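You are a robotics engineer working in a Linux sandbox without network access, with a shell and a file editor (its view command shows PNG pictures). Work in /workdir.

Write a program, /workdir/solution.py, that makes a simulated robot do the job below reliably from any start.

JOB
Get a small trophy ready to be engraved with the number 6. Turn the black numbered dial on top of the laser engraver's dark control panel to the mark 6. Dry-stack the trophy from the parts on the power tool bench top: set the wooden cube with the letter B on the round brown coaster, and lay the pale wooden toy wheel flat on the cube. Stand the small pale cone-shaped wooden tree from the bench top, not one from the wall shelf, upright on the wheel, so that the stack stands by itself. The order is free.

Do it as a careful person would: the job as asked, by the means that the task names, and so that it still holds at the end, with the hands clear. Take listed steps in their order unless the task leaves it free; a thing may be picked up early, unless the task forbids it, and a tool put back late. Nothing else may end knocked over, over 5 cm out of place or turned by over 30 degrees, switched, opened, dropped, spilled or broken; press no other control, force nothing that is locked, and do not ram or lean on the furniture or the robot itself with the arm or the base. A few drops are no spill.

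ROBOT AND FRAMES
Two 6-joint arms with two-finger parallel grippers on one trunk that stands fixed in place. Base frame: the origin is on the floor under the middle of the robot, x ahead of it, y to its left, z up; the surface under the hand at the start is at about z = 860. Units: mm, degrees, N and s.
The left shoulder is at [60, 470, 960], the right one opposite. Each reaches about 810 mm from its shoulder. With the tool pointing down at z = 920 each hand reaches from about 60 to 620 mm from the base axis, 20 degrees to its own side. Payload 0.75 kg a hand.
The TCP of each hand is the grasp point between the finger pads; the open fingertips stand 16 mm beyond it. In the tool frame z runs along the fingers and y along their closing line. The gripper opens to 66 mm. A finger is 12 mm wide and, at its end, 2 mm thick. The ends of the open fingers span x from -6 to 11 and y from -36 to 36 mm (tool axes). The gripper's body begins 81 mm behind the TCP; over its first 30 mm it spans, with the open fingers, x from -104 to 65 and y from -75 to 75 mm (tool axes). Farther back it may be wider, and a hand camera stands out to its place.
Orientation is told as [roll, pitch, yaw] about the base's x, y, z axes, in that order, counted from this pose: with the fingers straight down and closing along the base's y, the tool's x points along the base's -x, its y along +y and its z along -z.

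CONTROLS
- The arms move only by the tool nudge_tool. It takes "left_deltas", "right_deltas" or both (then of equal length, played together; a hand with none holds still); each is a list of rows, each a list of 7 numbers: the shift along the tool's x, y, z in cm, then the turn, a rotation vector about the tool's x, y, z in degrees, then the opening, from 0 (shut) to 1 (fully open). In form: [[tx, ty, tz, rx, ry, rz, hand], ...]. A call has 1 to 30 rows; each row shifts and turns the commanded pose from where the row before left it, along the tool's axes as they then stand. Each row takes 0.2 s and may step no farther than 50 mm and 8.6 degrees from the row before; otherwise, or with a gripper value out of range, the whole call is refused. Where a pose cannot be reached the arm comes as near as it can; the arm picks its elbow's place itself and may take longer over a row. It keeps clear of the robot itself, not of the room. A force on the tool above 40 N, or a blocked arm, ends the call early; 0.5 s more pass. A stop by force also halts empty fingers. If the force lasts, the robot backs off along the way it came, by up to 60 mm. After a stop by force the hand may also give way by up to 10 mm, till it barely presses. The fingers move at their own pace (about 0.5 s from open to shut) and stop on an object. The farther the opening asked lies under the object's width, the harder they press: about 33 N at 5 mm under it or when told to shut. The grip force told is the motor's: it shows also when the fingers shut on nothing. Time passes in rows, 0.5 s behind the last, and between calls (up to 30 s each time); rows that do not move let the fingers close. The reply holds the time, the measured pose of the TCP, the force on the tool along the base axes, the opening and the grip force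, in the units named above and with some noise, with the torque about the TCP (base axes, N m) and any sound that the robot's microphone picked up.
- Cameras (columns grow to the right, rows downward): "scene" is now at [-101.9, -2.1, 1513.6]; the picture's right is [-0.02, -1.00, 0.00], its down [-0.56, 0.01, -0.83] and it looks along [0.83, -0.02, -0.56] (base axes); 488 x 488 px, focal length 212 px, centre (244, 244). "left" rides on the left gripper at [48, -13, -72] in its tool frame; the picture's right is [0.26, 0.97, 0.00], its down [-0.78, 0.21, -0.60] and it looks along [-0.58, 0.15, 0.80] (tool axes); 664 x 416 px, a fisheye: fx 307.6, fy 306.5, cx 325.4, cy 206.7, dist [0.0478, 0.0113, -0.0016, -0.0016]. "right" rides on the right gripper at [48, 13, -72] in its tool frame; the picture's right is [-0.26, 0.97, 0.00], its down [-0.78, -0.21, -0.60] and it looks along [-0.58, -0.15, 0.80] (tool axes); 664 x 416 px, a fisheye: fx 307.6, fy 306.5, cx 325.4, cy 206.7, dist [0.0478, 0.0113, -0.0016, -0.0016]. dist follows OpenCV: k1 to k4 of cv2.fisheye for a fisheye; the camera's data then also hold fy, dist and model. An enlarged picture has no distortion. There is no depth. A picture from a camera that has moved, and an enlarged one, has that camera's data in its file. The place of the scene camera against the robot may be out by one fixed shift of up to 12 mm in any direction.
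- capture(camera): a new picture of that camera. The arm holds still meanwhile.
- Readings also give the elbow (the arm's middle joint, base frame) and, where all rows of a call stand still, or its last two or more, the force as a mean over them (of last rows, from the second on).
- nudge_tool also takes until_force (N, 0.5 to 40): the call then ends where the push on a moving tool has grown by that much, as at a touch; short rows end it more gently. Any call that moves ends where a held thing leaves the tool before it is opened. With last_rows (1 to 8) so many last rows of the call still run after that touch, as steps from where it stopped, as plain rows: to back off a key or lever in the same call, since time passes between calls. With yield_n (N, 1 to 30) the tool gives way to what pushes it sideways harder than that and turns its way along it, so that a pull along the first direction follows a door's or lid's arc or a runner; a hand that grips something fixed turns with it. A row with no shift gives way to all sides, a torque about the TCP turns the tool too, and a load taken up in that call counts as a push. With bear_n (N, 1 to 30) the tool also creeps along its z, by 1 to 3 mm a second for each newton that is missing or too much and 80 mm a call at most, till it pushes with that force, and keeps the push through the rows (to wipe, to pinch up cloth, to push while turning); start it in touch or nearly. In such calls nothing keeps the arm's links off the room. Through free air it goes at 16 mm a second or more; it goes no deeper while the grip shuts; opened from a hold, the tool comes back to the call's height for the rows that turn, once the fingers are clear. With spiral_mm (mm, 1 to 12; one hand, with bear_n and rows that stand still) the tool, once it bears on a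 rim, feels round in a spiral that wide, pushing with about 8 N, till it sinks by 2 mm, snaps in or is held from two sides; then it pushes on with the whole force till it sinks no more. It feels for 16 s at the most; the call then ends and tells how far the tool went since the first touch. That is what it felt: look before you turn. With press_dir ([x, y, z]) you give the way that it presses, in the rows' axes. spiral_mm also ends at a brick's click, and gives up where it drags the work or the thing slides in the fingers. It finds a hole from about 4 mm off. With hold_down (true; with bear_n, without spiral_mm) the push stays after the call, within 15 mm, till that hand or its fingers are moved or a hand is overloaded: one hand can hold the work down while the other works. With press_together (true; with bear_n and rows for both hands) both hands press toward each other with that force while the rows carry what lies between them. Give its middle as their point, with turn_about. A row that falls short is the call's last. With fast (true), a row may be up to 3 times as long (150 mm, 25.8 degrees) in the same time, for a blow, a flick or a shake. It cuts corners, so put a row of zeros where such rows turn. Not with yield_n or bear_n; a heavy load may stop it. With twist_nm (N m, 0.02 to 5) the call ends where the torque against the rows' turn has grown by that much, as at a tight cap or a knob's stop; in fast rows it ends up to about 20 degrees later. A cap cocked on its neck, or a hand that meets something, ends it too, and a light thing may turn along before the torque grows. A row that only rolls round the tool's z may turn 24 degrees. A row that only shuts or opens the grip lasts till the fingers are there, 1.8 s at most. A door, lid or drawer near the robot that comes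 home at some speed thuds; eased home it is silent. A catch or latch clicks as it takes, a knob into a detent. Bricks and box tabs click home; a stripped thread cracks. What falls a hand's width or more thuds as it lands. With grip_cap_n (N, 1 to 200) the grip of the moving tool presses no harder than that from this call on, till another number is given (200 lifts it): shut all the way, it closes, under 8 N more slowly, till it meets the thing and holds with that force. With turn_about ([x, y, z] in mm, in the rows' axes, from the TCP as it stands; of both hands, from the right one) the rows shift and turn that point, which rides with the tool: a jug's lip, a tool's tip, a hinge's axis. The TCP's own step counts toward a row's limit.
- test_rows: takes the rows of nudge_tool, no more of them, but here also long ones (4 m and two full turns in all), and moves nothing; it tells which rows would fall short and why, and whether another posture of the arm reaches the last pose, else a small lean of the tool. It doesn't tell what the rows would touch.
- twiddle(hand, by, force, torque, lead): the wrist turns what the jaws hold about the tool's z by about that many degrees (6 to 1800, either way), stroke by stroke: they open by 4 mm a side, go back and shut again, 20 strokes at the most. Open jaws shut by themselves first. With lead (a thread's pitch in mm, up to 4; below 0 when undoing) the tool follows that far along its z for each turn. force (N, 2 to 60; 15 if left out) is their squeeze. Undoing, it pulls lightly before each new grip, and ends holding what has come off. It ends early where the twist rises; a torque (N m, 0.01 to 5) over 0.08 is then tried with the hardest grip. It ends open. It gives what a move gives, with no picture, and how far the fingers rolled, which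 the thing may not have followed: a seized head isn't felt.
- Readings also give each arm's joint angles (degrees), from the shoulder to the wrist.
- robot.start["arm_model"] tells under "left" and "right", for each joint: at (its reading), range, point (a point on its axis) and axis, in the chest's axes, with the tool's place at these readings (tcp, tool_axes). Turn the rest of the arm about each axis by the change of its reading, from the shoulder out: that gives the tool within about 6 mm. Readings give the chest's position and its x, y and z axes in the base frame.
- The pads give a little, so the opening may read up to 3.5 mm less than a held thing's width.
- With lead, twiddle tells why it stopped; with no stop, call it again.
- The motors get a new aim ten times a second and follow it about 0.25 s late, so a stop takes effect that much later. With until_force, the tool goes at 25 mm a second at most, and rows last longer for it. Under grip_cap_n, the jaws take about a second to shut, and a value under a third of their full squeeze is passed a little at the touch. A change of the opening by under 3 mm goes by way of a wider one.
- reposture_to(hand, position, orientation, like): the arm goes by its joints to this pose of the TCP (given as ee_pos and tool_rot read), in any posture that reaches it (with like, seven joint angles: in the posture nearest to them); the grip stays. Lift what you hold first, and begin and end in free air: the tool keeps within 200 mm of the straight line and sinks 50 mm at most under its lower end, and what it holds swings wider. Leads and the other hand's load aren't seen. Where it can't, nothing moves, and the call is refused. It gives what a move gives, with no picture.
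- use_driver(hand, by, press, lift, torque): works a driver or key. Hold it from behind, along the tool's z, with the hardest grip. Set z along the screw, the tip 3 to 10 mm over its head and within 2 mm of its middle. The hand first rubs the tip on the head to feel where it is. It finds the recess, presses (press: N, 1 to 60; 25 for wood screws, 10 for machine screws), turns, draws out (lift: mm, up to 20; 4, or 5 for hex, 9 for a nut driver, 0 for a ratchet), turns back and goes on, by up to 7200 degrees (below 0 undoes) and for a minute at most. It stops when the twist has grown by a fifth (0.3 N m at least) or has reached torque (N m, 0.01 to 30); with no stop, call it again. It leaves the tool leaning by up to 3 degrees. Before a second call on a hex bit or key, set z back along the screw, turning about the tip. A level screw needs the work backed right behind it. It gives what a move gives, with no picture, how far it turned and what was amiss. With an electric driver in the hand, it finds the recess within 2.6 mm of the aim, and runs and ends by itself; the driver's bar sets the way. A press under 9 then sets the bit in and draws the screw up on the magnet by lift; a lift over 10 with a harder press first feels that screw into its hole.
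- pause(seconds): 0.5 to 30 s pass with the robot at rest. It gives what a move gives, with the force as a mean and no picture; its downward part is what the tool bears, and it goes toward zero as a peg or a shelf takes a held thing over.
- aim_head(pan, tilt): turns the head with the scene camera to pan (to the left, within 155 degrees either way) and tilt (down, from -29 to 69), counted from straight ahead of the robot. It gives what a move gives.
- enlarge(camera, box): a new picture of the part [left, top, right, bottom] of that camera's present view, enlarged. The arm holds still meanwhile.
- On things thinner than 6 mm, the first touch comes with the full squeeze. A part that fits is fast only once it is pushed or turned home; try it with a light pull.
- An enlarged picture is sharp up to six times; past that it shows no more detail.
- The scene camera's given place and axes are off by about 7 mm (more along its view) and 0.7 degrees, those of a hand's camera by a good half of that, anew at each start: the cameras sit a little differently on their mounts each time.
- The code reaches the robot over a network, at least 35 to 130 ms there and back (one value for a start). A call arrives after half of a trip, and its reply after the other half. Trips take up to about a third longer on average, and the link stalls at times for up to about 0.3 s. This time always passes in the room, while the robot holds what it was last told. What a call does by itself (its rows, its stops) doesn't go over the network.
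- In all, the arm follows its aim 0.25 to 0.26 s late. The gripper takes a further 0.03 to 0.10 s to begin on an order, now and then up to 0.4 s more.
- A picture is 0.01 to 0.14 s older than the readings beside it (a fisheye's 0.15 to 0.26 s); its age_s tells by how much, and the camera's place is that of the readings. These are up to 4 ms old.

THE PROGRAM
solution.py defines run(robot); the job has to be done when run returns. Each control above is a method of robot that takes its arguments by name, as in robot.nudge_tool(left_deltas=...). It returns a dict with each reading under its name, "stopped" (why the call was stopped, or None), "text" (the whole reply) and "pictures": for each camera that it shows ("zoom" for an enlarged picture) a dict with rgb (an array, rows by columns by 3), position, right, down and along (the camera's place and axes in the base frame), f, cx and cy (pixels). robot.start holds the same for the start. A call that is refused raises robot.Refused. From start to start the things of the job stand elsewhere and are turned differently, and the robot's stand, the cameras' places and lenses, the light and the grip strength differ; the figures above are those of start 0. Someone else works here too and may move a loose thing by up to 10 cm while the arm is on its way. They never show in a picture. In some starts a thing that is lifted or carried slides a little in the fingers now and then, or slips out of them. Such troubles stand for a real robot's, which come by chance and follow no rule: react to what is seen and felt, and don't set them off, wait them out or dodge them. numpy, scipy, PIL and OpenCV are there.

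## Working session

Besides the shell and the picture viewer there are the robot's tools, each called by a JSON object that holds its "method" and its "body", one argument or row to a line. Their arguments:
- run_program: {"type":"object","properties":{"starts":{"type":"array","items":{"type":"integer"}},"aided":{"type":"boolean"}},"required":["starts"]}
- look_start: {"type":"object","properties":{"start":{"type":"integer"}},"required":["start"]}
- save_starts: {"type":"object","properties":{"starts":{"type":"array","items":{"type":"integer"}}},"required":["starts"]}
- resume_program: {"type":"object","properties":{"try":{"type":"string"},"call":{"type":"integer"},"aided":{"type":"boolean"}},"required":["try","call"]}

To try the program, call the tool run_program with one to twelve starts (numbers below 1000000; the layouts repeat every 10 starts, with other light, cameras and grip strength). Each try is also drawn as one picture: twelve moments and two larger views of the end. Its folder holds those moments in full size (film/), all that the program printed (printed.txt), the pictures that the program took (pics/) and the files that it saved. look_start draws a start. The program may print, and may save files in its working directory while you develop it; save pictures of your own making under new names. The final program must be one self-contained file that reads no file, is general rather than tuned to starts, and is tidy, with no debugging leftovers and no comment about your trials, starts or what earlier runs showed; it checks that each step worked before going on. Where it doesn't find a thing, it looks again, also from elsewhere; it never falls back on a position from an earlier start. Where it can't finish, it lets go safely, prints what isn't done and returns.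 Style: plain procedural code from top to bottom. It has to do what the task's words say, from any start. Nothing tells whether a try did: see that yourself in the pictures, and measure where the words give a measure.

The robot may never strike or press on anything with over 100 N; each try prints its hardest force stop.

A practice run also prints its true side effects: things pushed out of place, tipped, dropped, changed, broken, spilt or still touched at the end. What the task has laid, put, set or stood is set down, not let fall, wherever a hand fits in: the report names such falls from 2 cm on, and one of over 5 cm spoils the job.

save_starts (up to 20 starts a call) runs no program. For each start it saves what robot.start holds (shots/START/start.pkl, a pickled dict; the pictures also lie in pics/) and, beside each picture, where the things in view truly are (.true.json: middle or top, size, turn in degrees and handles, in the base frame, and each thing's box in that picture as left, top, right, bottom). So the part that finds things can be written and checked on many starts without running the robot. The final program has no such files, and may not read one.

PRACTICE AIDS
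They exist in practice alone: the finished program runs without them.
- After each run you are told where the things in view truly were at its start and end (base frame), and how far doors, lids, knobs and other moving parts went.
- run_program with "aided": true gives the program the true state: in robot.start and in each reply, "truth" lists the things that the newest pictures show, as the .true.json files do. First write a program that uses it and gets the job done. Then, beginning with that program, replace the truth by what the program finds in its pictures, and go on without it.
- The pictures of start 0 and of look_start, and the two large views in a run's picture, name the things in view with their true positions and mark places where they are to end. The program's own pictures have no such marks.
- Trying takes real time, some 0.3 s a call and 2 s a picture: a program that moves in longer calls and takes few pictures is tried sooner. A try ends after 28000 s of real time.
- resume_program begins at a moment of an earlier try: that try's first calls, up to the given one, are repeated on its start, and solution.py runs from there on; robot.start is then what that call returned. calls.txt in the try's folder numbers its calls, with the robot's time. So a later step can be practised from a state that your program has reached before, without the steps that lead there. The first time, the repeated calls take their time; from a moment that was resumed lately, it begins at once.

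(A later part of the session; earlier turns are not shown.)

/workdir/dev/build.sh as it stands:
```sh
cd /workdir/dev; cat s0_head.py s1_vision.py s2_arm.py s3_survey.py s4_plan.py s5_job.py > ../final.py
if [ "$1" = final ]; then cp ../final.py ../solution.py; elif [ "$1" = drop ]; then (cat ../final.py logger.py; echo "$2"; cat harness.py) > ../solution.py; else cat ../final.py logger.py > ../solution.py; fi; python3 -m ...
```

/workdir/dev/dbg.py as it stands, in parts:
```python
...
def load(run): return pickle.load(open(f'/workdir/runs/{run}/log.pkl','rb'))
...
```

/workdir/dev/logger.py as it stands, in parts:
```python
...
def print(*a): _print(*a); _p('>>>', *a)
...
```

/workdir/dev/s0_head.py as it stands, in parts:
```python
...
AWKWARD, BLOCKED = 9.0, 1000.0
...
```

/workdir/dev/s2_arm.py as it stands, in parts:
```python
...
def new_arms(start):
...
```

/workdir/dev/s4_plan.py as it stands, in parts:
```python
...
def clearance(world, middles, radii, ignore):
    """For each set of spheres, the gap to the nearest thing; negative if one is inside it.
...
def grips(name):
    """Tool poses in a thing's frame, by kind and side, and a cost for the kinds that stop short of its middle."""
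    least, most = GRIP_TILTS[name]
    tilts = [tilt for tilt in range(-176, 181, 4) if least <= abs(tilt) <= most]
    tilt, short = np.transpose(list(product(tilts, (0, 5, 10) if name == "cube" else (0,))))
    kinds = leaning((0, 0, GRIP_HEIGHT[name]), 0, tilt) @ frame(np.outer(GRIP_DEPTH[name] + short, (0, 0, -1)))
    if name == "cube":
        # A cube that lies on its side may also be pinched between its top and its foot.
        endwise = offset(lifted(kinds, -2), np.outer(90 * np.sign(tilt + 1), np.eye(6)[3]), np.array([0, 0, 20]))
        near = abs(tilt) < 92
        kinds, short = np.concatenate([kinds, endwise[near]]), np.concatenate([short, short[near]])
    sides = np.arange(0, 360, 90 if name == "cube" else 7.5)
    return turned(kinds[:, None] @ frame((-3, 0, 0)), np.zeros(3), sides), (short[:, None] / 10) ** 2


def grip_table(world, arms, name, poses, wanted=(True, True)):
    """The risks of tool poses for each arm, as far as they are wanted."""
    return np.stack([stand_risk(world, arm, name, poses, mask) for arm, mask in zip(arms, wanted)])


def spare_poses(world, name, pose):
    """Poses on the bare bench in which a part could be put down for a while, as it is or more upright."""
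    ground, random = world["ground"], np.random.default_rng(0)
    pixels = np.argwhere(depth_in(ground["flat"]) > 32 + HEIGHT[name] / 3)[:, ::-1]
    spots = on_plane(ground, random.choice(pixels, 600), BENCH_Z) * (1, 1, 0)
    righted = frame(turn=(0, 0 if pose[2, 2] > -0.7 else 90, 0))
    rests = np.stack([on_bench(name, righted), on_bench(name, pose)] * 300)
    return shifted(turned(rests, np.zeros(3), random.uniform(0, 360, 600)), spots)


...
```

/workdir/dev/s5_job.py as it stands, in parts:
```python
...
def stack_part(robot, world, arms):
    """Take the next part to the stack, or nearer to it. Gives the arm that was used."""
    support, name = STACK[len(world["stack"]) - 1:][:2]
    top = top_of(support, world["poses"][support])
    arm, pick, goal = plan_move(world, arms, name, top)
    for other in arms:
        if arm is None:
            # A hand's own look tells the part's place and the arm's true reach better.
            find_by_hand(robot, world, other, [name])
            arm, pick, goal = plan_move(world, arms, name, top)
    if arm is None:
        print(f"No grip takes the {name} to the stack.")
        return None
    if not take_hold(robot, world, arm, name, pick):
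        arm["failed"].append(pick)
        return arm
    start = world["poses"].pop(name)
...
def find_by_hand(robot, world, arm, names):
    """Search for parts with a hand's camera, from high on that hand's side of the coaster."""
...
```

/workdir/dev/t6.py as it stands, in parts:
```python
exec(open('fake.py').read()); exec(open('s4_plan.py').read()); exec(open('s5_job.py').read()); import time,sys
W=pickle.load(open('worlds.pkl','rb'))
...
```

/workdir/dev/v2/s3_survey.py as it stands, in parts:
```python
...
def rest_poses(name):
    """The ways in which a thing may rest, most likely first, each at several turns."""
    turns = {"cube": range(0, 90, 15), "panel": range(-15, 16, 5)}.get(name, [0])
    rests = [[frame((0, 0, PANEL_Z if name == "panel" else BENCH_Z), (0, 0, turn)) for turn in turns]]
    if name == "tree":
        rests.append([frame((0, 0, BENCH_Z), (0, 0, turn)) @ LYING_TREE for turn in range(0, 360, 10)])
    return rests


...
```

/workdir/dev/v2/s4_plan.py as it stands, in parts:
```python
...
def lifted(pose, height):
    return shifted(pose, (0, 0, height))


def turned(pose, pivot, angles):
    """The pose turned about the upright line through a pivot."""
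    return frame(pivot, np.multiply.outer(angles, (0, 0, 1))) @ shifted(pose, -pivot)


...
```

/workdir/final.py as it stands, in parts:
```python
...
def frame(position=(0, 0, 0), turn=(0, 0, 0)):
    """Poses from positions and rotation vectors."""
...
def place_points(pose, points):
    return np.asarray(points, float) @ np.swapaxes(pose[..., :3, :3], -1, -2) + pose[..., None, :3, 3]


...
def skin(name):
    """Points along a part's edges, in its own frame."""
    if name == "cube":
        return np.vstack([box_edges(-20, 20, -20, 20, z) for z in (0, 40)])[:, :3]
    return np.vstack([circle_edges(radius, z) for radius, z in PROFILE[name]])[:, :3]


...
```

```bash
cd /workdir/dev; python3 - <<'E'
s=open('s5_job.py').read()
s=s.replace('''            # A hand's own look tells the part's place and the arm's true reach better.
            find_by_hand(robot, world, other, [name])''','''            # A look with the hand's camera tells that arm's true reach.
            find_by_hand(robot, world, other, [])''')
open('s5_job.py','w').write(s)
E
cat > t25.py <<'E'
# which upright cube places near the engraver have a grip?
exec(open('fake.py').read()); exec(open('s4_plan.py').read()); exec(open('s5_job.py').read()); import sys
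W=pickle.load(open('worlds.pkl','rb'))
for s in map(int,sys.argv[1:]):
    w0,st=W[s]; arms=new_arms(st); d=w0['poses']['panel'][:3,3]; print(s,d.round(0)); opt,c=grips('cube')
    for dy in (0,-30,-60,-90,-120,-150):
        row=[]
        for dx in (-260,-230,-200,-170,-140,-110,-80):
            cell=''
            for yaw in (0,15,30,45,60,75):
                w=dict(w0,poses={k:v for k,v in w0['poses'].items() if k!='cube'}); P=frame((d[0]+dx,d[1]+dy,860),(0,0,yaw)); pts=place_points(P,skin('cube'))+(0,0,1)
                if clearance(w,pts[None],np.zeros(len(pts)),None)[0]<8: cell+=' '; continue
                w['poses']['cube']=P; r=(grip_table(w,arms,'cube',P@opt)+c).min(); cell+='X' if r>=BLOCKED else str(int(min(r,9)))
            row.append(cell)
        print('%5d'%dy,'|'.join(row),flush=True)
E
python3 t25.py 12 13 & python3 t25.py 14 15 > /tmp/o2; wait; cat /tmp/o2
```

```text
12 [ 658.  232. 1050.]
    0 000000|000000|111221|      |      |      |      
  -30 000000|000000|111242|      |      |      |      
  -60 000000|000000|111112|      |      |      |      
  -90 000000|000000|000001|211113|XX3236|XXX35X|XXXXXX
 -120 000000|000000|000000|000001|310223|41033X|X2146X
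 -150 000000|000000|000000|000000|000001|102113|10323X
13 [ 563.  132. 1050.]
    0 000000|000000|111211|      |      |      |      
  -30 000000|000000|100122|      |      |      |      
  -60 000000|000000|100001|      |      |      |      
  -90 000000|000000|000000|000000|002100|005200|015200
 -120 000000|000000|000000|000000|000000|000000|010000
 -150 000000|000000|000000|000000|000000|000000|000000
14 [ 560.  315. 1050.]
    0 000000|001000|111332|      |      |      |      
  -30 000000|001100|111242|      |      |      |      
  -60 000000|001100|111112|      |      |      |      
  -90 000000|000100|111111|111111|112211|122211|223211
 -120 000000|000000|000100|000011|000011|000011|000011
 -150 000000|000000|000000|000000|000000|000000|000000
15 [ 614.  183. 1050.]
    0 000000|000000|111221|      |      |      |      
  -30 000000|000000|111122|      |      |      |      
  -60 000000|000000|110000|      |      |      |      
  -90 000000|000000|000000|010000|1X3100|3X5200|XX5212
 -120 000000|000000|000000|000000|010000|110000|520001
 -150 000000|000000|000000|000000|000000|000000|100001
```

```bash
cd /workdir/dev; python3 - <<'E'
s=open('s4_plan.py').read()
s=s.replace('''    """Tool poses in a thing's frame, by kind and side, and a cost for the kinds that stop short of its middle."""''','''    """Tool poses in a thing's frame, by kind and side, and a cost for those short of its middle or askew to it."""''')
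s=s.replace('''    sides = np.arange(0, 360, 90 if name == "cube" else 7.5)
    return turned(kinds[:, None] @ frame((-3, 0, 0)), np.zeros(3), sides), (short[:, None] / 10) ** 2
''','''    sides = np.add.outer([0, -15, 15], range(0, 360, 90)).ravel() if name == "cube" else np.arange(0, 360, 7.5)
    costs = (short[:, None] / 10) ** 2 + 6 * (name == "cube") * (sides % 90 > 0)
    return turned(kinds[:, None] @ frame((-3, 0, 0)), np.zeros(3), sides), costs
''')
open('s4_plan.py','w').write(s)
E
grep -n "places" s4_plan.py; python3 t25.py 12 & python3 t25.py 15 > /tmp/o2; wait; cat /tmp/o2; python3 t17.py
```

```text
110:    places = grip_table(world, arms, name, ends).min(-1, keepdims=True)
111:    totals = picks + places
115:            outset = picks + 1 + distance(spot, start) / 100 + places.min()
118:                onward = grip_table(world, arms, name, spot @ options, places < BLOCKED) + costs + places
119:                there += min(onward.min(), AWKWARD * (4 - spot[2, 2])) - places.min()
151:    places = pose[:3, 3] + choices @ frame(turn=(0, 0, azimuth + 180 * (tilt < 0)))[:3, :3].T
153:    poses = np.concatenate([leaning(places, azimuth, lean) for lean in leans])
12 [ 658.  232. 1050.]
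    0 000000|000000|111221|      |      |      |      
  -30 000000|000000|111242|      |      |      |      
  -60 000000|000000|111112|      |      |      |      
  -90 000000|000000|000001|211113|993236|XX9359|XXXXXX
 -120 000000|000000|000000|000001|310223|410339|821469
 -150 000000|000000|000000|000000|000001|102113|103237
15 [ 614.  183. 1050.]
    0 000000|000000|111221|      |      |      |      
  -30 000000|000000|111122|      |      |      |      
  -60 000000|000000|110000|      |      |      |      
  -90 000000|000000|000000|010000|173100|395200|895212
 -120 000000|000000|000000|000000|010000|110000|520001
 -150 000000|000000|000000|000000|000000|000000|100001
w_62 r47/60(5.0)>r10/60(1.6) n15 h31 | r25/36(0.4)>r30/36(0.4) n25 h63 6s
w_66 r6/26(0.9)>r120/26(0.7) n31 h72 | r122/-26(2.6)>r95/80(2.3) n29 h106 7s
w_55_138 l151/-38(4.6)>l-30/52(1.8) n47 h81 3s
w_58_45 r73/54(4.2)>r23/54(1.1) n18 h59 | l-67/-30(2.3)>l20/60(2.2) n33 h55 6s
w_55_64 l159/-26(3.5)>l-25/64(2.1) n47 h60 3s
014_start36 coaster share 0.6118905403528268
014_start52 coaster share 0.7754830113257828
012_start41 coaster share 0.7411089330719687
012_start43 coaster share 0.677277716794731
```

```bash
cd /workdir/dev; (timeout 500 python3 t10.py 5 36 > /tmp/o1 &  timeout 500 python3 t10.py 6 36 > /tmp/o2; wait); cat /tmp/o1 /tmp/o2 | cut -c1-170
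```

```text
16 cube 0 [385.   9.] 0 r108/32(0.5)>r45/32(0.3) n18 h41 2s
17 cube 90 [492. -24.] 141 l-39/46(2.7)>l-175/-44(3.7) n39 h46 3s
15 cube -90 [502. -50.] -82 r-82/-34(4.2)>r15/56(1.5) n34 h59 2s
13 tree 104 [ 411. -246.] 7 r7/-24(2.0)>r-40/80(2.3) n33 h88 2s
17 tree 104 [ 374. -144.] 73 r73/-24(2.1)>r100/80(2.3) n31 h89 2s
16 wheel 90 [393. -96.] 54 r54/-10(0.9)>r0/80(4.2) n32 h84 2s
11 wheel 0 [ 425. -122.] 0 r-87/16(1.8)>r72/16(1.3) n43 h74 3s
16 cube 180 [358.  31.] -23 r142/48(3.9)>r92/-43(3.6) n31 h71 | r-88/-26(3.1)>r95/64(2.2) n49 h112 13s
11 tree 0 [ 506. -103.] 0 r36/36(0.0)>r50/36(0.1) n13 h101 3s
14 cube 0 [442. 148.] 0 l39/32(0.8)>l-10/32(0.4) n15 h39 3s
2 cube 90 [590.  -8.] 70 r70/46(1.0)>r123/46(1.8) n39 h131 | r123/-42(2.9)>r45/48(1.2) n38 h123 8s
16 cube -90 [422.  49.] 77 l-13/24(0.3)>l59/24(1.1) n21 h45 | l149/-42(3.8)>l-10/48(1.1) n53 h61 8s
2 tree 104 [ 558. -186.] -69 r109/12(3.3)>r38/12(0.5) n27 h125 | r-140/-36(3.8)>r-20/68(1.5) n41 h136 7s
15 tree 104 [ 419. -200.] 144 r144/-32(3.0)>r85/72(1.8) n31 h97 3s
13 wheel 90 [ 470. -175.] 145 r145/-46(6.2)>r12/44(1.6) n43 h74 4s
14 wheel 0 [326.  85.] 0 l-46/32(0.3)>l-12/32(1.1) n24 h79 3s
15 cube 180 [367.   5.] -64 r116/48(2.3)>r-50/-42(2.8) n49 h103 | r130/-42(3.0)>r45/48(0.7) n48 h77 16s
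19 tree 0 [ 379. -124.] 0 l-59/36(0.0)>l-48/36(0.1) n17 h88 3s
17 cube 0 [330. 178.] 0 l-3/32(0.9)>l-5/32(0.6) n20 h65 3s
17 cube 90 [343. 193.] 100 l10/36(1.6)>l81/36(2.7) n21 h43 | l171/-34(2.7)>l20/56(1.8) n53 h53 7s
13 cube -90 [369.  88.] -57 r33/46(0.9)>r-7/46(1.1) n12 h55 | r83/42(0.6)>r140/-48(3.8) n28 h48 8s
13 tree 104 [ 570. -226.] -74 r102/5(3.9)>r-48/5(1.7) n41 h53 | r136/-28(2.6)>r-40/76(2.0) n49 h99 7s
14 tree 104 [477.  66.] -111 l-115/-25(4.2)>l25/80(2.3) n45 h88 3s
12 wheel 90 [577. -53.] 54 NONE 1s
11 wheel 0 [389.  39.] 0 l-9/32(0.7)>l-5/32(1.2) n10 h76 2s
7 cube 180 [520. 152.] 83 NONE 1s
16 tree 0 [ 399. -103.] 0 r61/36(0.2)>r48/36(0.1) n14 h90 2s
18 cube 0 [411.  55.] 0 l11/20(0.4)>l-40/20(0.3) n16 h34 3s
13 cube 90 [514. -52.] 177 r-3/54(1.7)>r140/-36(2.9) n41 h66 3s
13 cube -90 [411. -30.] 23 r113/18(0.4)>r25/18(0.1) n25 h42 | r-65/-30(2.4)>r-40/60(2.0) n27 h61 9s
15 tree 104 [ 529. -252.] -16 r-12/20(2.6)>r77/20(1.1) n26 h66 | r73/-28(2.3)>r-10/76(2.0) n35 h101 7s
13 tree 104 [ 476. -120.] 59 NONE 1s
12 wheel 90 [513. -74.] -116 r-116/-6(4.0)>r-180/-6(1.8) n76 h79 | r-180/-42(2.8)>r20/48(1.7) n48 h105 7s
16 wheel 0 [373. -86.] 0 l-64/36(0.2)>l-18/36(1.3) n15 h79 3s
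14 cube 180 [415. 154.] 22 l22/-28(4.7)>l-84/62(5.6) n42 h97 | l-84/-34(2.0)>l0/56(1.6) n33 h48 11s
19 tree 0 [436. -58.] 0 r46/36(0.0)>r48/36(0.1) n14 h95 3s
13 cube 0 [303.  30.] 0 r63/24(0.0)>r35/24(0.3) n22 h40 3s
14 cube 90 [460. 222.] 19 l-71/-22(2.2)>l-132/-22(2.3) n22 h45 | l-42/-22(3.1)>l20/68(3.0) n30 h53 6s
18 cube -90 [335.  54.] 103 l103/-26(3.0)>l15/64(2.4) n35 h47 3s
18 tree 104 [445. -52.] 156 r156/-28(2.9)>r95/76(2.0) n37 h88 3s
14 tree 104 [366. -50.] -87 l-87/12(0.6)>l-91/12(0.6) n18 h54 | l-95/-25(2.9)>l25/80(2.3) n38 h102 7s
15 wheel 90 [448. -78.] 112 r112/-23(2.0)>r-5/68(3.1) n34 h74 2s
13 wheel 0 [ 460. -117.] 0 r-0/16(0.2)>r2/16(1.0) n10 h83 2s
18 cube 180 [317. 128.] -9 l-9/28(0.5)>l22/28(0.8) n11 h62 | l22/28(0.8)>l-29/28(0.2) n16 h68 | l-29/28(0.2)>l3/28(0.6) n11 h68 | r93/44(0.7)>r42/44(0.5) n16 h64 28s
13 tree 0 [ 358. -269.] 0 r31/28(0.1)>r32/28(0.1) n20 h94 2s
2 cube 0 [555.  25.] 0 r43/40(0.3)>r30/40(0.4) n15 h39 2s
14 cube 90 [417. 112.] -79 l11/14(0.4)>l-84/14(0.3) n27 h42 | l-174/-34(2.7)>l15/56(1.6) n48 h54 8s
15 cube -90 [505. -78.] 11 r11/18(0.2)>r23/18(0.0) n24 h90 | r23/-22(3.3)>r75/68(2.6) n28 h63 8s
12 tree 104 [464. -56.] -66 r-66/-28(2.9)>r-20/76(2.0) n30 h95 3s
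2 tree 104 [ 462. -118.] 67 r67/-0(0.7)>r131/-0(1.4) n19 h51 | r131/-28(2.7)>r-20/76(2.0) n46 h98 10s
17 wheel 90 [376. -15.] -110 l-110/-15(2.6)>l8/76(4.1) n34 h82 3s
11 wheel 0 [316. -54.] 0 r62/20(0.0)>r80/20(1.0) n14 h84 3s
13 cube 180 [ 425. -139.] -162 r-72/24(1.1)>r29/24(0.1) n28 h65 | r-61/-36(2.8)>r-18/54(2.1) n33 h132 | r-18/-22(3.9)>r-35/68(2.4) n32 h80 22s
2 tree 0 [528. -87.] 0 r36/36(0.0)>r32/36(0.1) n13 h93 2s
12 cube 0 [619. -30.] 0 r69/48(1.7)>r45/48(1.1) n10 h64 2s
15 cube 90 [414.  90.] -35 l55/34(1.7)>l-13/34(0.6) n21 h50 | l-103/-30(2.1)>l-35/60(1.7) n30 h48 8s
14 cube -90 [556. 150.] -94 l-4/14(0.2)>l-95/14(0.7) n27 h43 | l175/-42(3.4)>l-5/48(1.0) n46 h58 9s
14 tree 104 [380. -33.] 109 l109/-40(4.7)>l20/64(1.3) n35 h88 3s
2 tree 104 [559. -17.] -28 l-28/44(0.2)>l-31/44(0.2) n4 h48 | l-31/44(0.2)>l-33/44(0.1) n4 h48 | l-33/44(0.1)>l-36/44(0.1) n4 h48 | l-36/44(0.1)>l-39/44(0.1) n4 h48 13s
2 wheel 90 [551. -60.] -137 r-137/-35(6.9)>r20/56(2.9) n51 h93 4s
18 wheel 0 [423.  79.] 0 l6/24(0.4)>l-12/24(1.1) n11 h89 3s
18 cube 180 [411. 116.] 51 r51/40(0.2)>r82/40(0.6) n11 h65 | l-8/28(0.5)>l24/28(0.8) n11 h68 | l114/-36(5.2)>l-53/54(1.5) n50 h78 | r-53/-18(3.0)>r90/72(4.7) n47 h126 29s
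16 tree 0 [469. -48.] 0 r45/36(0.0)>r45/36(0.1) n11 h93 3s
16 cube 0 [439.  59.] 0 r45/32(0.2)>r45/32(0.3) n10 h34 4s
14 cube 90 [452. 145.] -124 l-124/-22(2.0)>l20/68(2.6) n41 h53 4s
19 cube -90 [354.  53.] 110 l110/-22(3.5)>l-15/68(3.5) n40 h76 5s
15 tree 104 [474. -30.] 172 r172/-36(3.7)>r-5/68(1.5) n49 h88 5s
12 tree 104 [ 524. -107.] 119 r123/-25(3.1)>r-20/80(2.3) n40 h105 4s
13 wheel 90 [ 435. -148.] -66 r-66/-10(3.6)>r-28/80(4.8) n30 h74 4s
14 wheel 0 [509.  98.] 0 l-36/32(0.1)>l-13/32(1.1) n12 h81 3s
13 cube 180 [556. -17.] -139 r41/48(0.7)>r162/-42(3.0) n41 h135 | r-18/-22(3.9)>r-35/68(2.4) n32 h80 13s
2 tree 0 [ 538. -102.] 0 r15/36(0.2)>r30/36(0.1) n11 h97 3s
```

```bash
cd /workdir/dev; python3 - <<'E'
def sub(f, a, b, n=1):
    s=open(f).read(); assert s.count(a)==n, (f,a,s.count(a)); open(f,'w').write(s.replace(a,b))
f='s4_plan.py'
sub(f,'''    sides = np.add.outer(''','''    if name == "tree":
        # The tree may also be taken by its next tier.
        kinds, short = np.concatenate([kinds, lifted(kinds, 23)]), np.concatenate([short, short + 15])
    sides = np.add.outer(''')
sub(f,'''                there += min(onward.min(), AWKWARD * (4 - spot[2, 2])) - places.min()
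''','''                # Where no one grip leads on, a more upright spot is better, and one nearer to a shoulder.
                reach = min(np.linalg.norm(spot[:3, 3] - arm["shoulder"]) for arm in arms)
                there += min(onward.min(), AWKWARD * (3 - spot[2, 2]) + reach / 40) - places.min()
''')
sub(f,'''    ground, random = world["ground"], np.random.default_rng(0)
''','''    ground, random = world["ground"], np.random.default_rng(int(pose[0, 3]))
''')
E
(timeout 570 python3 t10.py 5 36 > /tmp/o1 &  timeout 570 python3 t10.py 6 36 > /tmp/o2; wait); cat /tmp/o1 /tmp/o2 | grep -E "tree 104|NO|180 \[|wheel 90" | cut -c1-170
```

```text
13 tree 104 [ 411. -246.] 7 r7/-24(2.0)>r-40/80(2.3) n33 h88 3s
17 tree 104 [ 374. -144.] 73 r73/-24(2.1)>r100/80(2.3) n31 h89 2s
16 wheel 90 [393. -96.] 54 r54/-10(0.9)>r0/80(4.2) n32 h84 2s
16 cube 180 [358.  31.] -23 r142/48(3.9)>r94/-43(3.6) n37 h71 | r-86/-42(2.8)>r55/48(0.8) n48 h78 14s
2 tree 104 [ 558. -186.] -69 r109/12(3.3)>r12/12(0.6) n27 h53 | r-166/-36(4.0)>r-20/68(1.5) n54 h100 8s
15 tree 104 [ 419. -200.] 144 r144/-32(3.0)>r85/72(1.8) n31 h97 3s
13 wheel 90 [ 470. -175.] 145 r145/-46(6.2)>r12/44(1.6) n43 h74 3s
15 cube 180 [367.   5.] -64 r116/44(1.4)>r119/-46(4.2) n36 h76 | r-61/-38(2.4)>r55/52(1.1) n49 h82 14s
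13 tree 104 [ 570. -226.] -74 r102/17(4.4)>r91/17(1.4) n29 h81 | r-87/-28(3.5)>r-38/76(2.1) n34 h88 7s
14 tree 104 [477.  66.] -111 l-115/-25(4.2)>l25/80(2.3) n45 h88 3s
12 wheel 90 [577. -53.] 54 NONE 1s
7 cube 180 [520. 152.] 83 NONE 1s
15 tree 104 [ 529. -252.] -16 r-14/28(3.1)>r-7/28(0.4) n26 h129 | r-13/-25(3.0)>r85/80(2.4) n41 h119 7s
13 tree 104 [ 476. -120.] 59 NONE 1s
12 wheel 90 [513. -74.] -116 r-116/-6(4.0)>r86/-6(0.8) NOWAY2 | r86/-38(2.1)>r20/52(2.0) n33 h80 7s
14 cube 180 [415. 154.] 22 l22/-28(4.7)>l-75/62(5.4) n49 h73 | l15/26(0.7)>l-37/26(0.1) n16 h47 | l-127/-38(2.5)>l0/52(1.3) n38 h52 15s
14 cube 90 [460. 222.] 19 l-71/-22(2.4)>l132/-22(2.4) NOWAY2 | l-138/-38(2.6)>l0/52(1.3) n44 h53 8s
18 tree 104 [445. -52.] 156 r156/-28(2.9)>r95/76(2.0) n37 h88 3s
14 tree 104 [366. -50.] -87 l-85/20(0.4)>l49/20(1.9) n36 h55 | l49/-24(2.7)>l22/80(2.3) n29 h97 8s
15 wheel 90 [448. -78.] 112 r112/-23(2.0)>r-5/68(3.1) n34 h74 3s
18 cube 180 [317. 128.] -9 l-9/24(0.4)>l-39/24(0.2) n19 h64 | l51/28(1.0)>l-38/28(0.3) n26 h62 | l-128/-40(2.7)>l-34/50(2.1) n33 h73 | l-34/-34(4.9)>l15/56(1.7) n28 h57 2
12 tree 104 [464. -56.] -66 r-66/-28(2.9)>r-20/76(2.0) n30 h95 3s
2 tree 104 [ 462. -118.] 67 r67/-0(0.7)>r129/-0(1.4) n19 h50 | r129/-28(2.6)>r-20/76(2.0) n45 h103 9s
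17 wheel 90 [376. -15.] -110 l-110/-15(2.6)>l8/76(4.1) n34 h82 3s
13 cube 180 [ 425. -139.] -162 r-72/20(1.1)>r27/20(0.0) n41 h79 | r-78/-36(5.2)>r-85/55(3.9) n28 h83 | r-85/-26(2.4)>r-40/64(2.3) n32 h63 20s
14 tree 104 [380. -33.] 109 l109/-40(4.7)>l20/64(1.3) n35 h88 3s
2 tree 104 [559. -17.] -28 l-28/40(0.2)>l-24/40(0.6) n15 h56 | l-28/24(0.9)>l-81/24(1.8) n17 h54 | r99/53(3.8)>r170/-52(5.2) n36 h88 13s
2 wheel 90 [551. -60.] -137 r-137/-35(6.9)>r20/56(2.9) n51 h93 3s
18 cube 180 [411. 116.] 51 l51/36(1.1)>l33/36(1.1) n23 h87 | l33/32(1.0)>l-59/32(0.5) n27 h68 | l-59/28(0.4)>l-21/28(0.3) n13 h68 | l-21/28(0.3)>l-45/28(0.8) n13 h86 19s
15 tree 104 [474. -30.] 172 r172/-36(3.7)>r-5/68(1.5) n49 h88 3s
12 tree 104 [ 524. -107.] 119 r123/-25(3.1)>r-20/80(2.3) n40 h105 3s
13 wheel 90 [ 435. -148.] -66 r-66/-10(3.6)>r-28/80(4.8) n30 h74 2s
13 cube 180 [556. -17.] -139 r41/48(0.7)>r-42/-42(3.1) n33 h71 | r138/-22(2.1)>r-35/68(2.6) n47 h63 10s
```

```bash
cd /workdir/dev; sh build.sh; cp ../final.py ../v5.py; awk 'length>120{print FILENAME": "FNR}' s*.py; python3 -m pyflakes ../final.py 2>&1 | head
```

```text
s5_job.py: 98
python3.13: No module named pyflakes
```

{"method": "run_program", "body": {
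  "starts": [72,76,71,74]
}}

```text
start 72: the program ran to its end; ended at 459 s after 231 calls; force stops 0; side effects: none; picture: runs/019_start72/film.png
truly, at the start (base frame, mm): laser engraver numeral dial middle [660.0, 230.0, 1064.0], turned to 90.0 degrees (shut 0.0, open 270.0); letter block middle [546.0, 132.0, 880.0], turned -118.0 degrees; coaster middle [627.0, -125.0, 867.0], turned -100.0 degrees; toy wheel middle [450.0, 0.0, 867.0], turned 90.0 degrees; turned tree middle [480.0, -120.0, 911.0], turned 90.0 degrees; laser engraver mode dial middle [486.0, 230.0, 960.0], turned to -0.0 degrees (shut 0.0, open 90.0); laser engraver lid middle [646.0, 500.0, 1041.0], turned to -0.0 degrees (shut 0.0, open 92.0); battery pack middle [568.0, -480.0, 897.0], turned -139.0 degrees; laser engraver stop button middle [550.0, 210.0, 1054.0], slid to -0.0 (shut 0.0, open 4.0); battery pack middle [540.0, -300.0, 886.0], turned -95.0 degrees
truly, at the end (base frame, mm): laser engraver numeral dial middle [660.0, 230.0, 1064.0], turned to 179.7 degrees (shut 0.0, open 270.0); letter block middle [629.0, -125.0, 894.0], turned 121.0 degrees; coaster middle [627.0, -125.0, 867.0], turned -100.0 degrees; toy wheel middle [630.0, -126.0, 921.0], turned 89.0 degrees; turned tree middle [628.0, -127.0, 979.0], turned 77.0 degrees; laser engraver mode dial middle [486.0, 230.0, 960.0], turned to -0.0 degrees (shut 0.0, open 90.0); laser engraver lid middle [646.0, 500.0, 1041.0], turned to -0.0 degrees (shut 0.0, open 92.0); battery pack middle [568.0, -480.0, 897.0], turned -139.0 degrees; battery pack middle [540.0, -300.0, 886.0], turned -95.0 degrees
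truly, parts that move: laser engraver numeral dial turns from 0 (shut) to 270 (open) degrees: 90 at the start, 90 to 179.7 on the way, 179.7 at the end; laser engraver mode dial turns from 0 (shut) to 90 (open) degrees: -0 at the start, -0 to -0 on the way, -0 at the end; laser engraver lid turns from 0 (shut) to 92 (open) degrees: -0 at the start, -0 to -0 on the way, -0 at the end; laser engraver stop button slides from 0 (shut) to 4 (open) mm: -0 at the start, -0 to -0 on the way, -0 at the end; battery pack release button turns from 0 (shut) to 12 (open) degrees: -0 at the start, -0 to -0 on the way, -0 at the end; laser engraver start button slides from 0 (shut) to 4 (open) mm: -0 at the start, -0 to -0 on the way, -0 at the end; power tool bench second upper drawer slides from 0 (shut) to 336 (open) mm: 0 at the start, 0 to 0 on the way, 0 at the end; power tool bench second centre drawer slides from 0 (shut) to 336 (open) mm: 0 at the start, 0 to 0 on the way, 0 at the end
The cube is not where it was seen.
The dial is set and the trophy stands.
calls 231 real 1024

start 76: the program ran to its end; ended at 303 s after 149 calls; force stops 0; side effects: none; picture: runs/019_start76/film.png
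truly, at the start (base frame, mm): laser engraver numeral dial middle [610.0, 180.0, 1064.0], turned to 90.0 degrees (shut 0.0, open 270.0); letter block middle [336.0, 74.0, 880.0], turned -90.0 degrees; coaster middle [524.0, 6.0, 867.0], turned 80.0 degrees; toy wheel middle [400.0, -50.0, 867.0], turned 90.0 degrees; turned tree middle [430.0, -170.0, 911.0], turned 90.0 degrees; laser engraver lid middle [596.0, 450.0, 1041.0], turned to -0.0 degrees (shut 0.0, open 92.0); battery pack release button middle [435.0, -345.0, 882.0], turned to -0.0 degrees (shut 0.0, open 12.0); battery pack middle [518.0, -530.0, 897.0], turned -139.0 degrees; laser engraver start button middle [500.0, 200.0, 1054.0], slid to -0.0 (shut 0.0, open 4.0); battery pack middle [490.0, -350.0, 886.0], turned -95.0 degrees; laser engraver mode dial middle [436.0, 180.0, 960.0], turned to -0.0 degrees (shut 0.0, open 90.0); laser engraver stop button middle [500.0, 160.0, 1054.0], slid to -0.0 (shut 0.0, open 4.0); cordless drill trigger middle [638.0, -563.0, 897.0], slid to -0.0 (shut 0.0, open 8.0); cordless drill middle [630.0, -560.0, 897.0], turned -83.0 degrees
truly, at the end (base frame, mm): laser engraver numeral dial middle [610.0, 180.0, 1064.0], turned to 180.3 degrees (shut 0.0, open 270.0); letter block middle [525.0, 6.0, 894.0], turned -136.0 degrees; coaster middle [524.0, 6.0, 867.0], turned 80.0 degrees; toy wheel middle [524.0, 4.0, 921.0], turned 96.0 degrees; turned tree middle [525.0, 3.0, 979.0], turned 79.0 degrees; laser engraver lid middle [596.0, 450.0, 1041.0], turned to -0.0 degrees (shut 0.0, open 92.0); battery pack release button middle [435.0, -345.0, 882.0], turned to -0.0 degrees (shut 0.0, open 12.0); battery pack middle [518.0, -530.0, 897.0], turned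 -139.0 degrees; laser engraver start button middle [500.0, 200.0, 1054.0], slid to -0.0 (shut 0.0, open 4.0); battery pack middle [490.0, -350.0, 886.0], turned -95.0 degrees; laser engraver mode dial middle [436.0, 180.0, 960.0], turned to -0.0 degrees (shut 0.0, open 90.0); cordless drill trigger middle [638.0, -563.0, 897.0], slid to -0.0 (shut 0.0, open 8.0); cordless drill middle [630.0, -560.0, 897.0], turned -83.0 degrees
truly, parts that move: laser engraver numeral dial turns from 0 (shut) to 270 (open) degrees: 90 at the start, 90 to 180.3 on the way, 180.3 at the end; laser engraver lid turns from 0 (shut) to 92 (open) degrees: -0 at the start, -0 to -0 on the way, -0 at the end; battery pack release button turns from 0 (shut) to 12 (open) degrees: -0 at the start, -0 to -0 on the way, -0 at the end; laser engraver start button slides from 0 (shut) to 4 (open) mm: -0 at the start, -0 to -0 on the way, -0 at the end; laser engraver mode dial turns from 0 (shut) to 90 (open) degrees: -0 at the start, -0 to -0 on the way, -0 at the end; laser engraver stop button slides from 0 (shut) to 4 (open) mm: -0 at the start, -0 to -0 on the way, -0 at the end; cordless drill trigger slides from 0 (shut) to 8 (open) mm: -0 at the start, -0 to -0 on the way, -0 at the end; power tool bench second upper drawer slides from 0 (shut) to 336 (open) mm: 0 at the start, 0 to 0 on the way, 0 at the end
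The dial is set and the trophy stands.
calls 149 real 671

start 71: the program ran to its end; ended at 255 s after 127 calls; force stops 0; side effects: none; picture: runs/019_start71/film.png
truly, at the start (base frame, mm): laser engraver numeral dial middle [560.0, 180.0, 1064.0], turned to 90.0 degrees (shut 0.0, open 270.0); letter block middle [309.0, 55.0, 880.0], turned -25.0 degrees; coaster middle [458.0, -7.0, 867.0], turned -18.0 degrees; toy wheel middle [350.0, -50.0, 867.0], turned 90.0 degrees; turned tree middle [380.0, -170.0, 911.0], turned 90.0 degrees; laser engraver lid middle [546.0, 450.0, 1041.0], turned to -0.0 degrees (shut 0.0, open 92.0); battery pack release button middle [385.0, -345.0, 882.0], turned to -0.0 degrees (shut 0.0, open 12.0); battery pack middle [468.0, -530.0, 897.0], turned -139.0 degrees; laser engraver start button middle [450.0, 200.0, 1054.0], slid to -0.0 (shut 0.0, open 4.0); battery pack middle [440.0, -350.0, 886.0], turned -95.0 degrees; laser engraver stop button middle [450.0, 160.0, 1054.0], slid to -0.0 (shut 0.0, open 4.0); laser engraver mode dial middle [386.0, 180.0, 960.0], turned to -0.0 degrees (shut 0.0, open 90.0); cordless drill trigger middle [588.0, -563.0, 897.0], slid to -0.0 (shut 0.0, open 8.0); cordless drill middle [580.0, -560.0, 897.0], turned -83.0 degrees
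truly, at the end (base frame, mm): laser engraver numeral dial middle [560.0, 180.0, 1064.0], turned to 179.6 degrees (shut 0.0, open 270.0); letter block middle [460.0, -3.0, 894.0], turned -40.0 degrees; coaster middle [458.0, -6.0, 867.0], turned -18.0 degrees; toy wheel middle [459.0, -2.0, 921.0], turned 92.0 degrees; turned tree middle [459.0, -5.0, 979.0], turned 97.0 degrees; laser engraver lid middle [546.0, 450.0, 1041.0], turned to -0.0 degrees (shut 0.0, open 92.0); battery pack release button middle [385.0, -345.0, 882.0], turned to -0.0 degrees (shut 0.0, open 12.0); battery pack middle [468.0, -530.0, 897.0], turned -139.0 degrees; battery pack middle [440.0, -350.0, 886.0], turned -95.0 degrees; laser engraver start button middle [450.0, 200.0, 1054.0], slid to -0.0 (shut 0.0, open 4.0); laser engraver stop button middle [450.0, 160.0, 1054.0], slid to -0.0 (shut 0.0, open 4.0); laser engraver mode dial middle [386.0, 180.0, 960.0], turned to -0.0 degrees (shut 0.0, open 90.0); cordless drill trigger middle [588.0, -563.0, 897.0], slid to -0.0 (shut 0.0, open 8.0); cordless drill middle [580.0, -560.0, 897.0], turned -83.0 degrees
truly, parts that move: laser engraver numeral dial turns from 0 (shut) to 270 (open) degrees: 90 at the start, 90 to 179.6 on the way, 179.6 at the end; laser engraver lid turns from 0 (shut) to 92 (open) degrees: -0 at the start, -0 to -0 on the way, -0 at the end; battery pack release button turns from 0 (shut) to 12 (open) degrees: -0 at the start, -0 to -0 on the way, -0 at the end; laser engraver start button slides from 0 (shut) to 4 (open) mm: -0 at the start, -0 to -0 on the way, -0 at the end; laser engraver stop button slides from 0 (shut) to 4 (open) mm: -0 at the start, -0 to -0 on the way, -0 at the end; laser engraver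 mode dial turns from 0 (shut) to 90 (open) degrees: -0 at the start, -0 to -0 on the way, -0 at the end; cordless drill trigger slides from 0 (shut) to 8 (open) mm: -0 at the start, -0 to -0 on the way, -0 at the end; power tool bench second upper drawer slides from 0 (shut) to 336 (open) mm: 0 at the start, 0 to 0 on the way, 0 at the end
The dial is set and the trophy stands.
calls 127 real 568

start 74: the program ran to its end; ended at 253 s after 125 calls; force stops 0; side effects: none; picture: runs/019_start74/film.png
truly, at the start (base frame, mm): laser engraver numeral dial middle [560.0, 330.0, 1064.0], turned to 90.0 degrees (shut 0.0, open 270.0); letter block middle [338.0, 176.0, 880.0], turned 130.0 degrees; coaster middle [630.0, 153.0, 867.0], turned -180.0 degrees; toy wheel middle [350.0, 100.0, 867.0], turned 90.0 degrees; turned tree middle [380.0, -20.0, 911.0], turned 90.0 degrees; laser engraver mode dial middle [386.0, 330.0, 960.0], turned to -0.0 degrees (shut 0.0, open 90.0); laser engraver lid middle [546.0, 600.0, 1041.0], turned to -0.0 degrees (shut 0.0, open 92.0); battery pack release button middle [473.0, -435.0, 897.0], turned to -0.0 degrees (shut 0.0, open 12.0); battery pack middle [468.0, -380.0, 897.0], turned -139.0 degrees; cordless drill trigger middle [588.0, -413.0, 897.0], slid to -0.0 (shut 0.0, open 8.0); battery pack release button middle [385.0, -195.0, 882.0], turned to -0.0 degrees (shut 0.0, open 12.0); battery pack middle [468.0, -730.0, 897.0], turned -167.0 degrees; cordless drill middle [580.0, -410.0, 897.0], turned -83.0 degrees; battery pack middle [440.0, -200.0, 886.0], turned -95.0 degrees; cordless drill chuck middle [640.0, -518.0, 897.0], turned to 0.0 degrees (shut 0.0, open 360.0)
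truly, at the end (base frame, mm): laser engraver numeral dial middle [560.0, 330.0, 1064.0], turned to 180.0 degrees (shut 0.0, open 270.0); letter block middle [631.0, 152.0, 894.0], turned 165.0 degrees; coaster middle [631.0, 153.0, 867.0], turned 180.0 degrees; toy wheel middle [630.0, 154.0, 921.0], turned 125.0 degrees; turned tree middle [626.0, 154.0, 979.0], turned 129.0 degrees; laser engraver start button middle [450.0, 350.0, 1054.0], slid to -0.0 (shut 0.0, open 4.0); laser engraver stop button middle [450.0, 310.0, 1054.0], slid to -0.0 (shut 0.0, open 4.0); laser engraver mode dial middle [386.0, 330.0, 960.0], turned to -0.0 degrees (shut 0.0, open 90.0); laser engraver lid middle [546.0, 600.0, 1041.0], turned to -0.0 degrees (shut 0.0, open 92.0); battery pack release button middle [473.0, -435.0, 897.0], turned to -0.0 degrees (shut 0.0, open 12.0); battery pack middle [468.0, -380.0, 897.0], turned -139.0 degrees; cordless drill trigger middle [588.0, -413.0, 897.0], slid to -0.0 (shut 0.0, open 8.0); battery pack release button middle [385.0, -195.0, 882.0], turned to -0.0 degrees (shut 0.0, open 12.0); battery pack middle [468.0, -730.0, 897.0], turned -167.0 degrees; cordless drill middle [580.0, -410.0, 897.0], turned -83.0 degrees; battery pack middle [440.0, -200.0, 886.0], turned -95.0 degrees
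truly, parts that move: laser engraver numeral dial turns from 0 (shut) to 270 (open) degrees: 90 at the start, 90 to 180 on the way, 180 at the end; laser engraver mode dial turns from 0 (shut) to 90 (open) degrees: -0 at the start, -0 to -0 on the way, -0 at the end; laser engraver lid turns from 0 (shut) to 92 (open) degrees: -0 at the start, -0 to -0 on the way, -0 at the end; battery pack release button turns from 0 (shut) to 12 (open) degrees: -0 at the start, -0 to -0 on the way, -0 at the end; cordless drill trigger slides from 0 (shut) to 8 (open) mm: -0 at the start, -0 to -0 on the way, -0 at the end; battery pack release button turns from 0 (shut) to 12 (open) degrees: -0 at the start, -0 to -0 on the way, -0 at the end; cordless drill chuck turns from 0 (shut) to 360 (open) degrees: 0 at the start, 0 to 0 on the way, 0 at the end; laser engraver start button slides from 0 (shut) to 4 (open) mm: -0 at the start, -0 to -0 on the way, -0 at the end
The dial is set and the trophy stands.
calls 125 real 561
```

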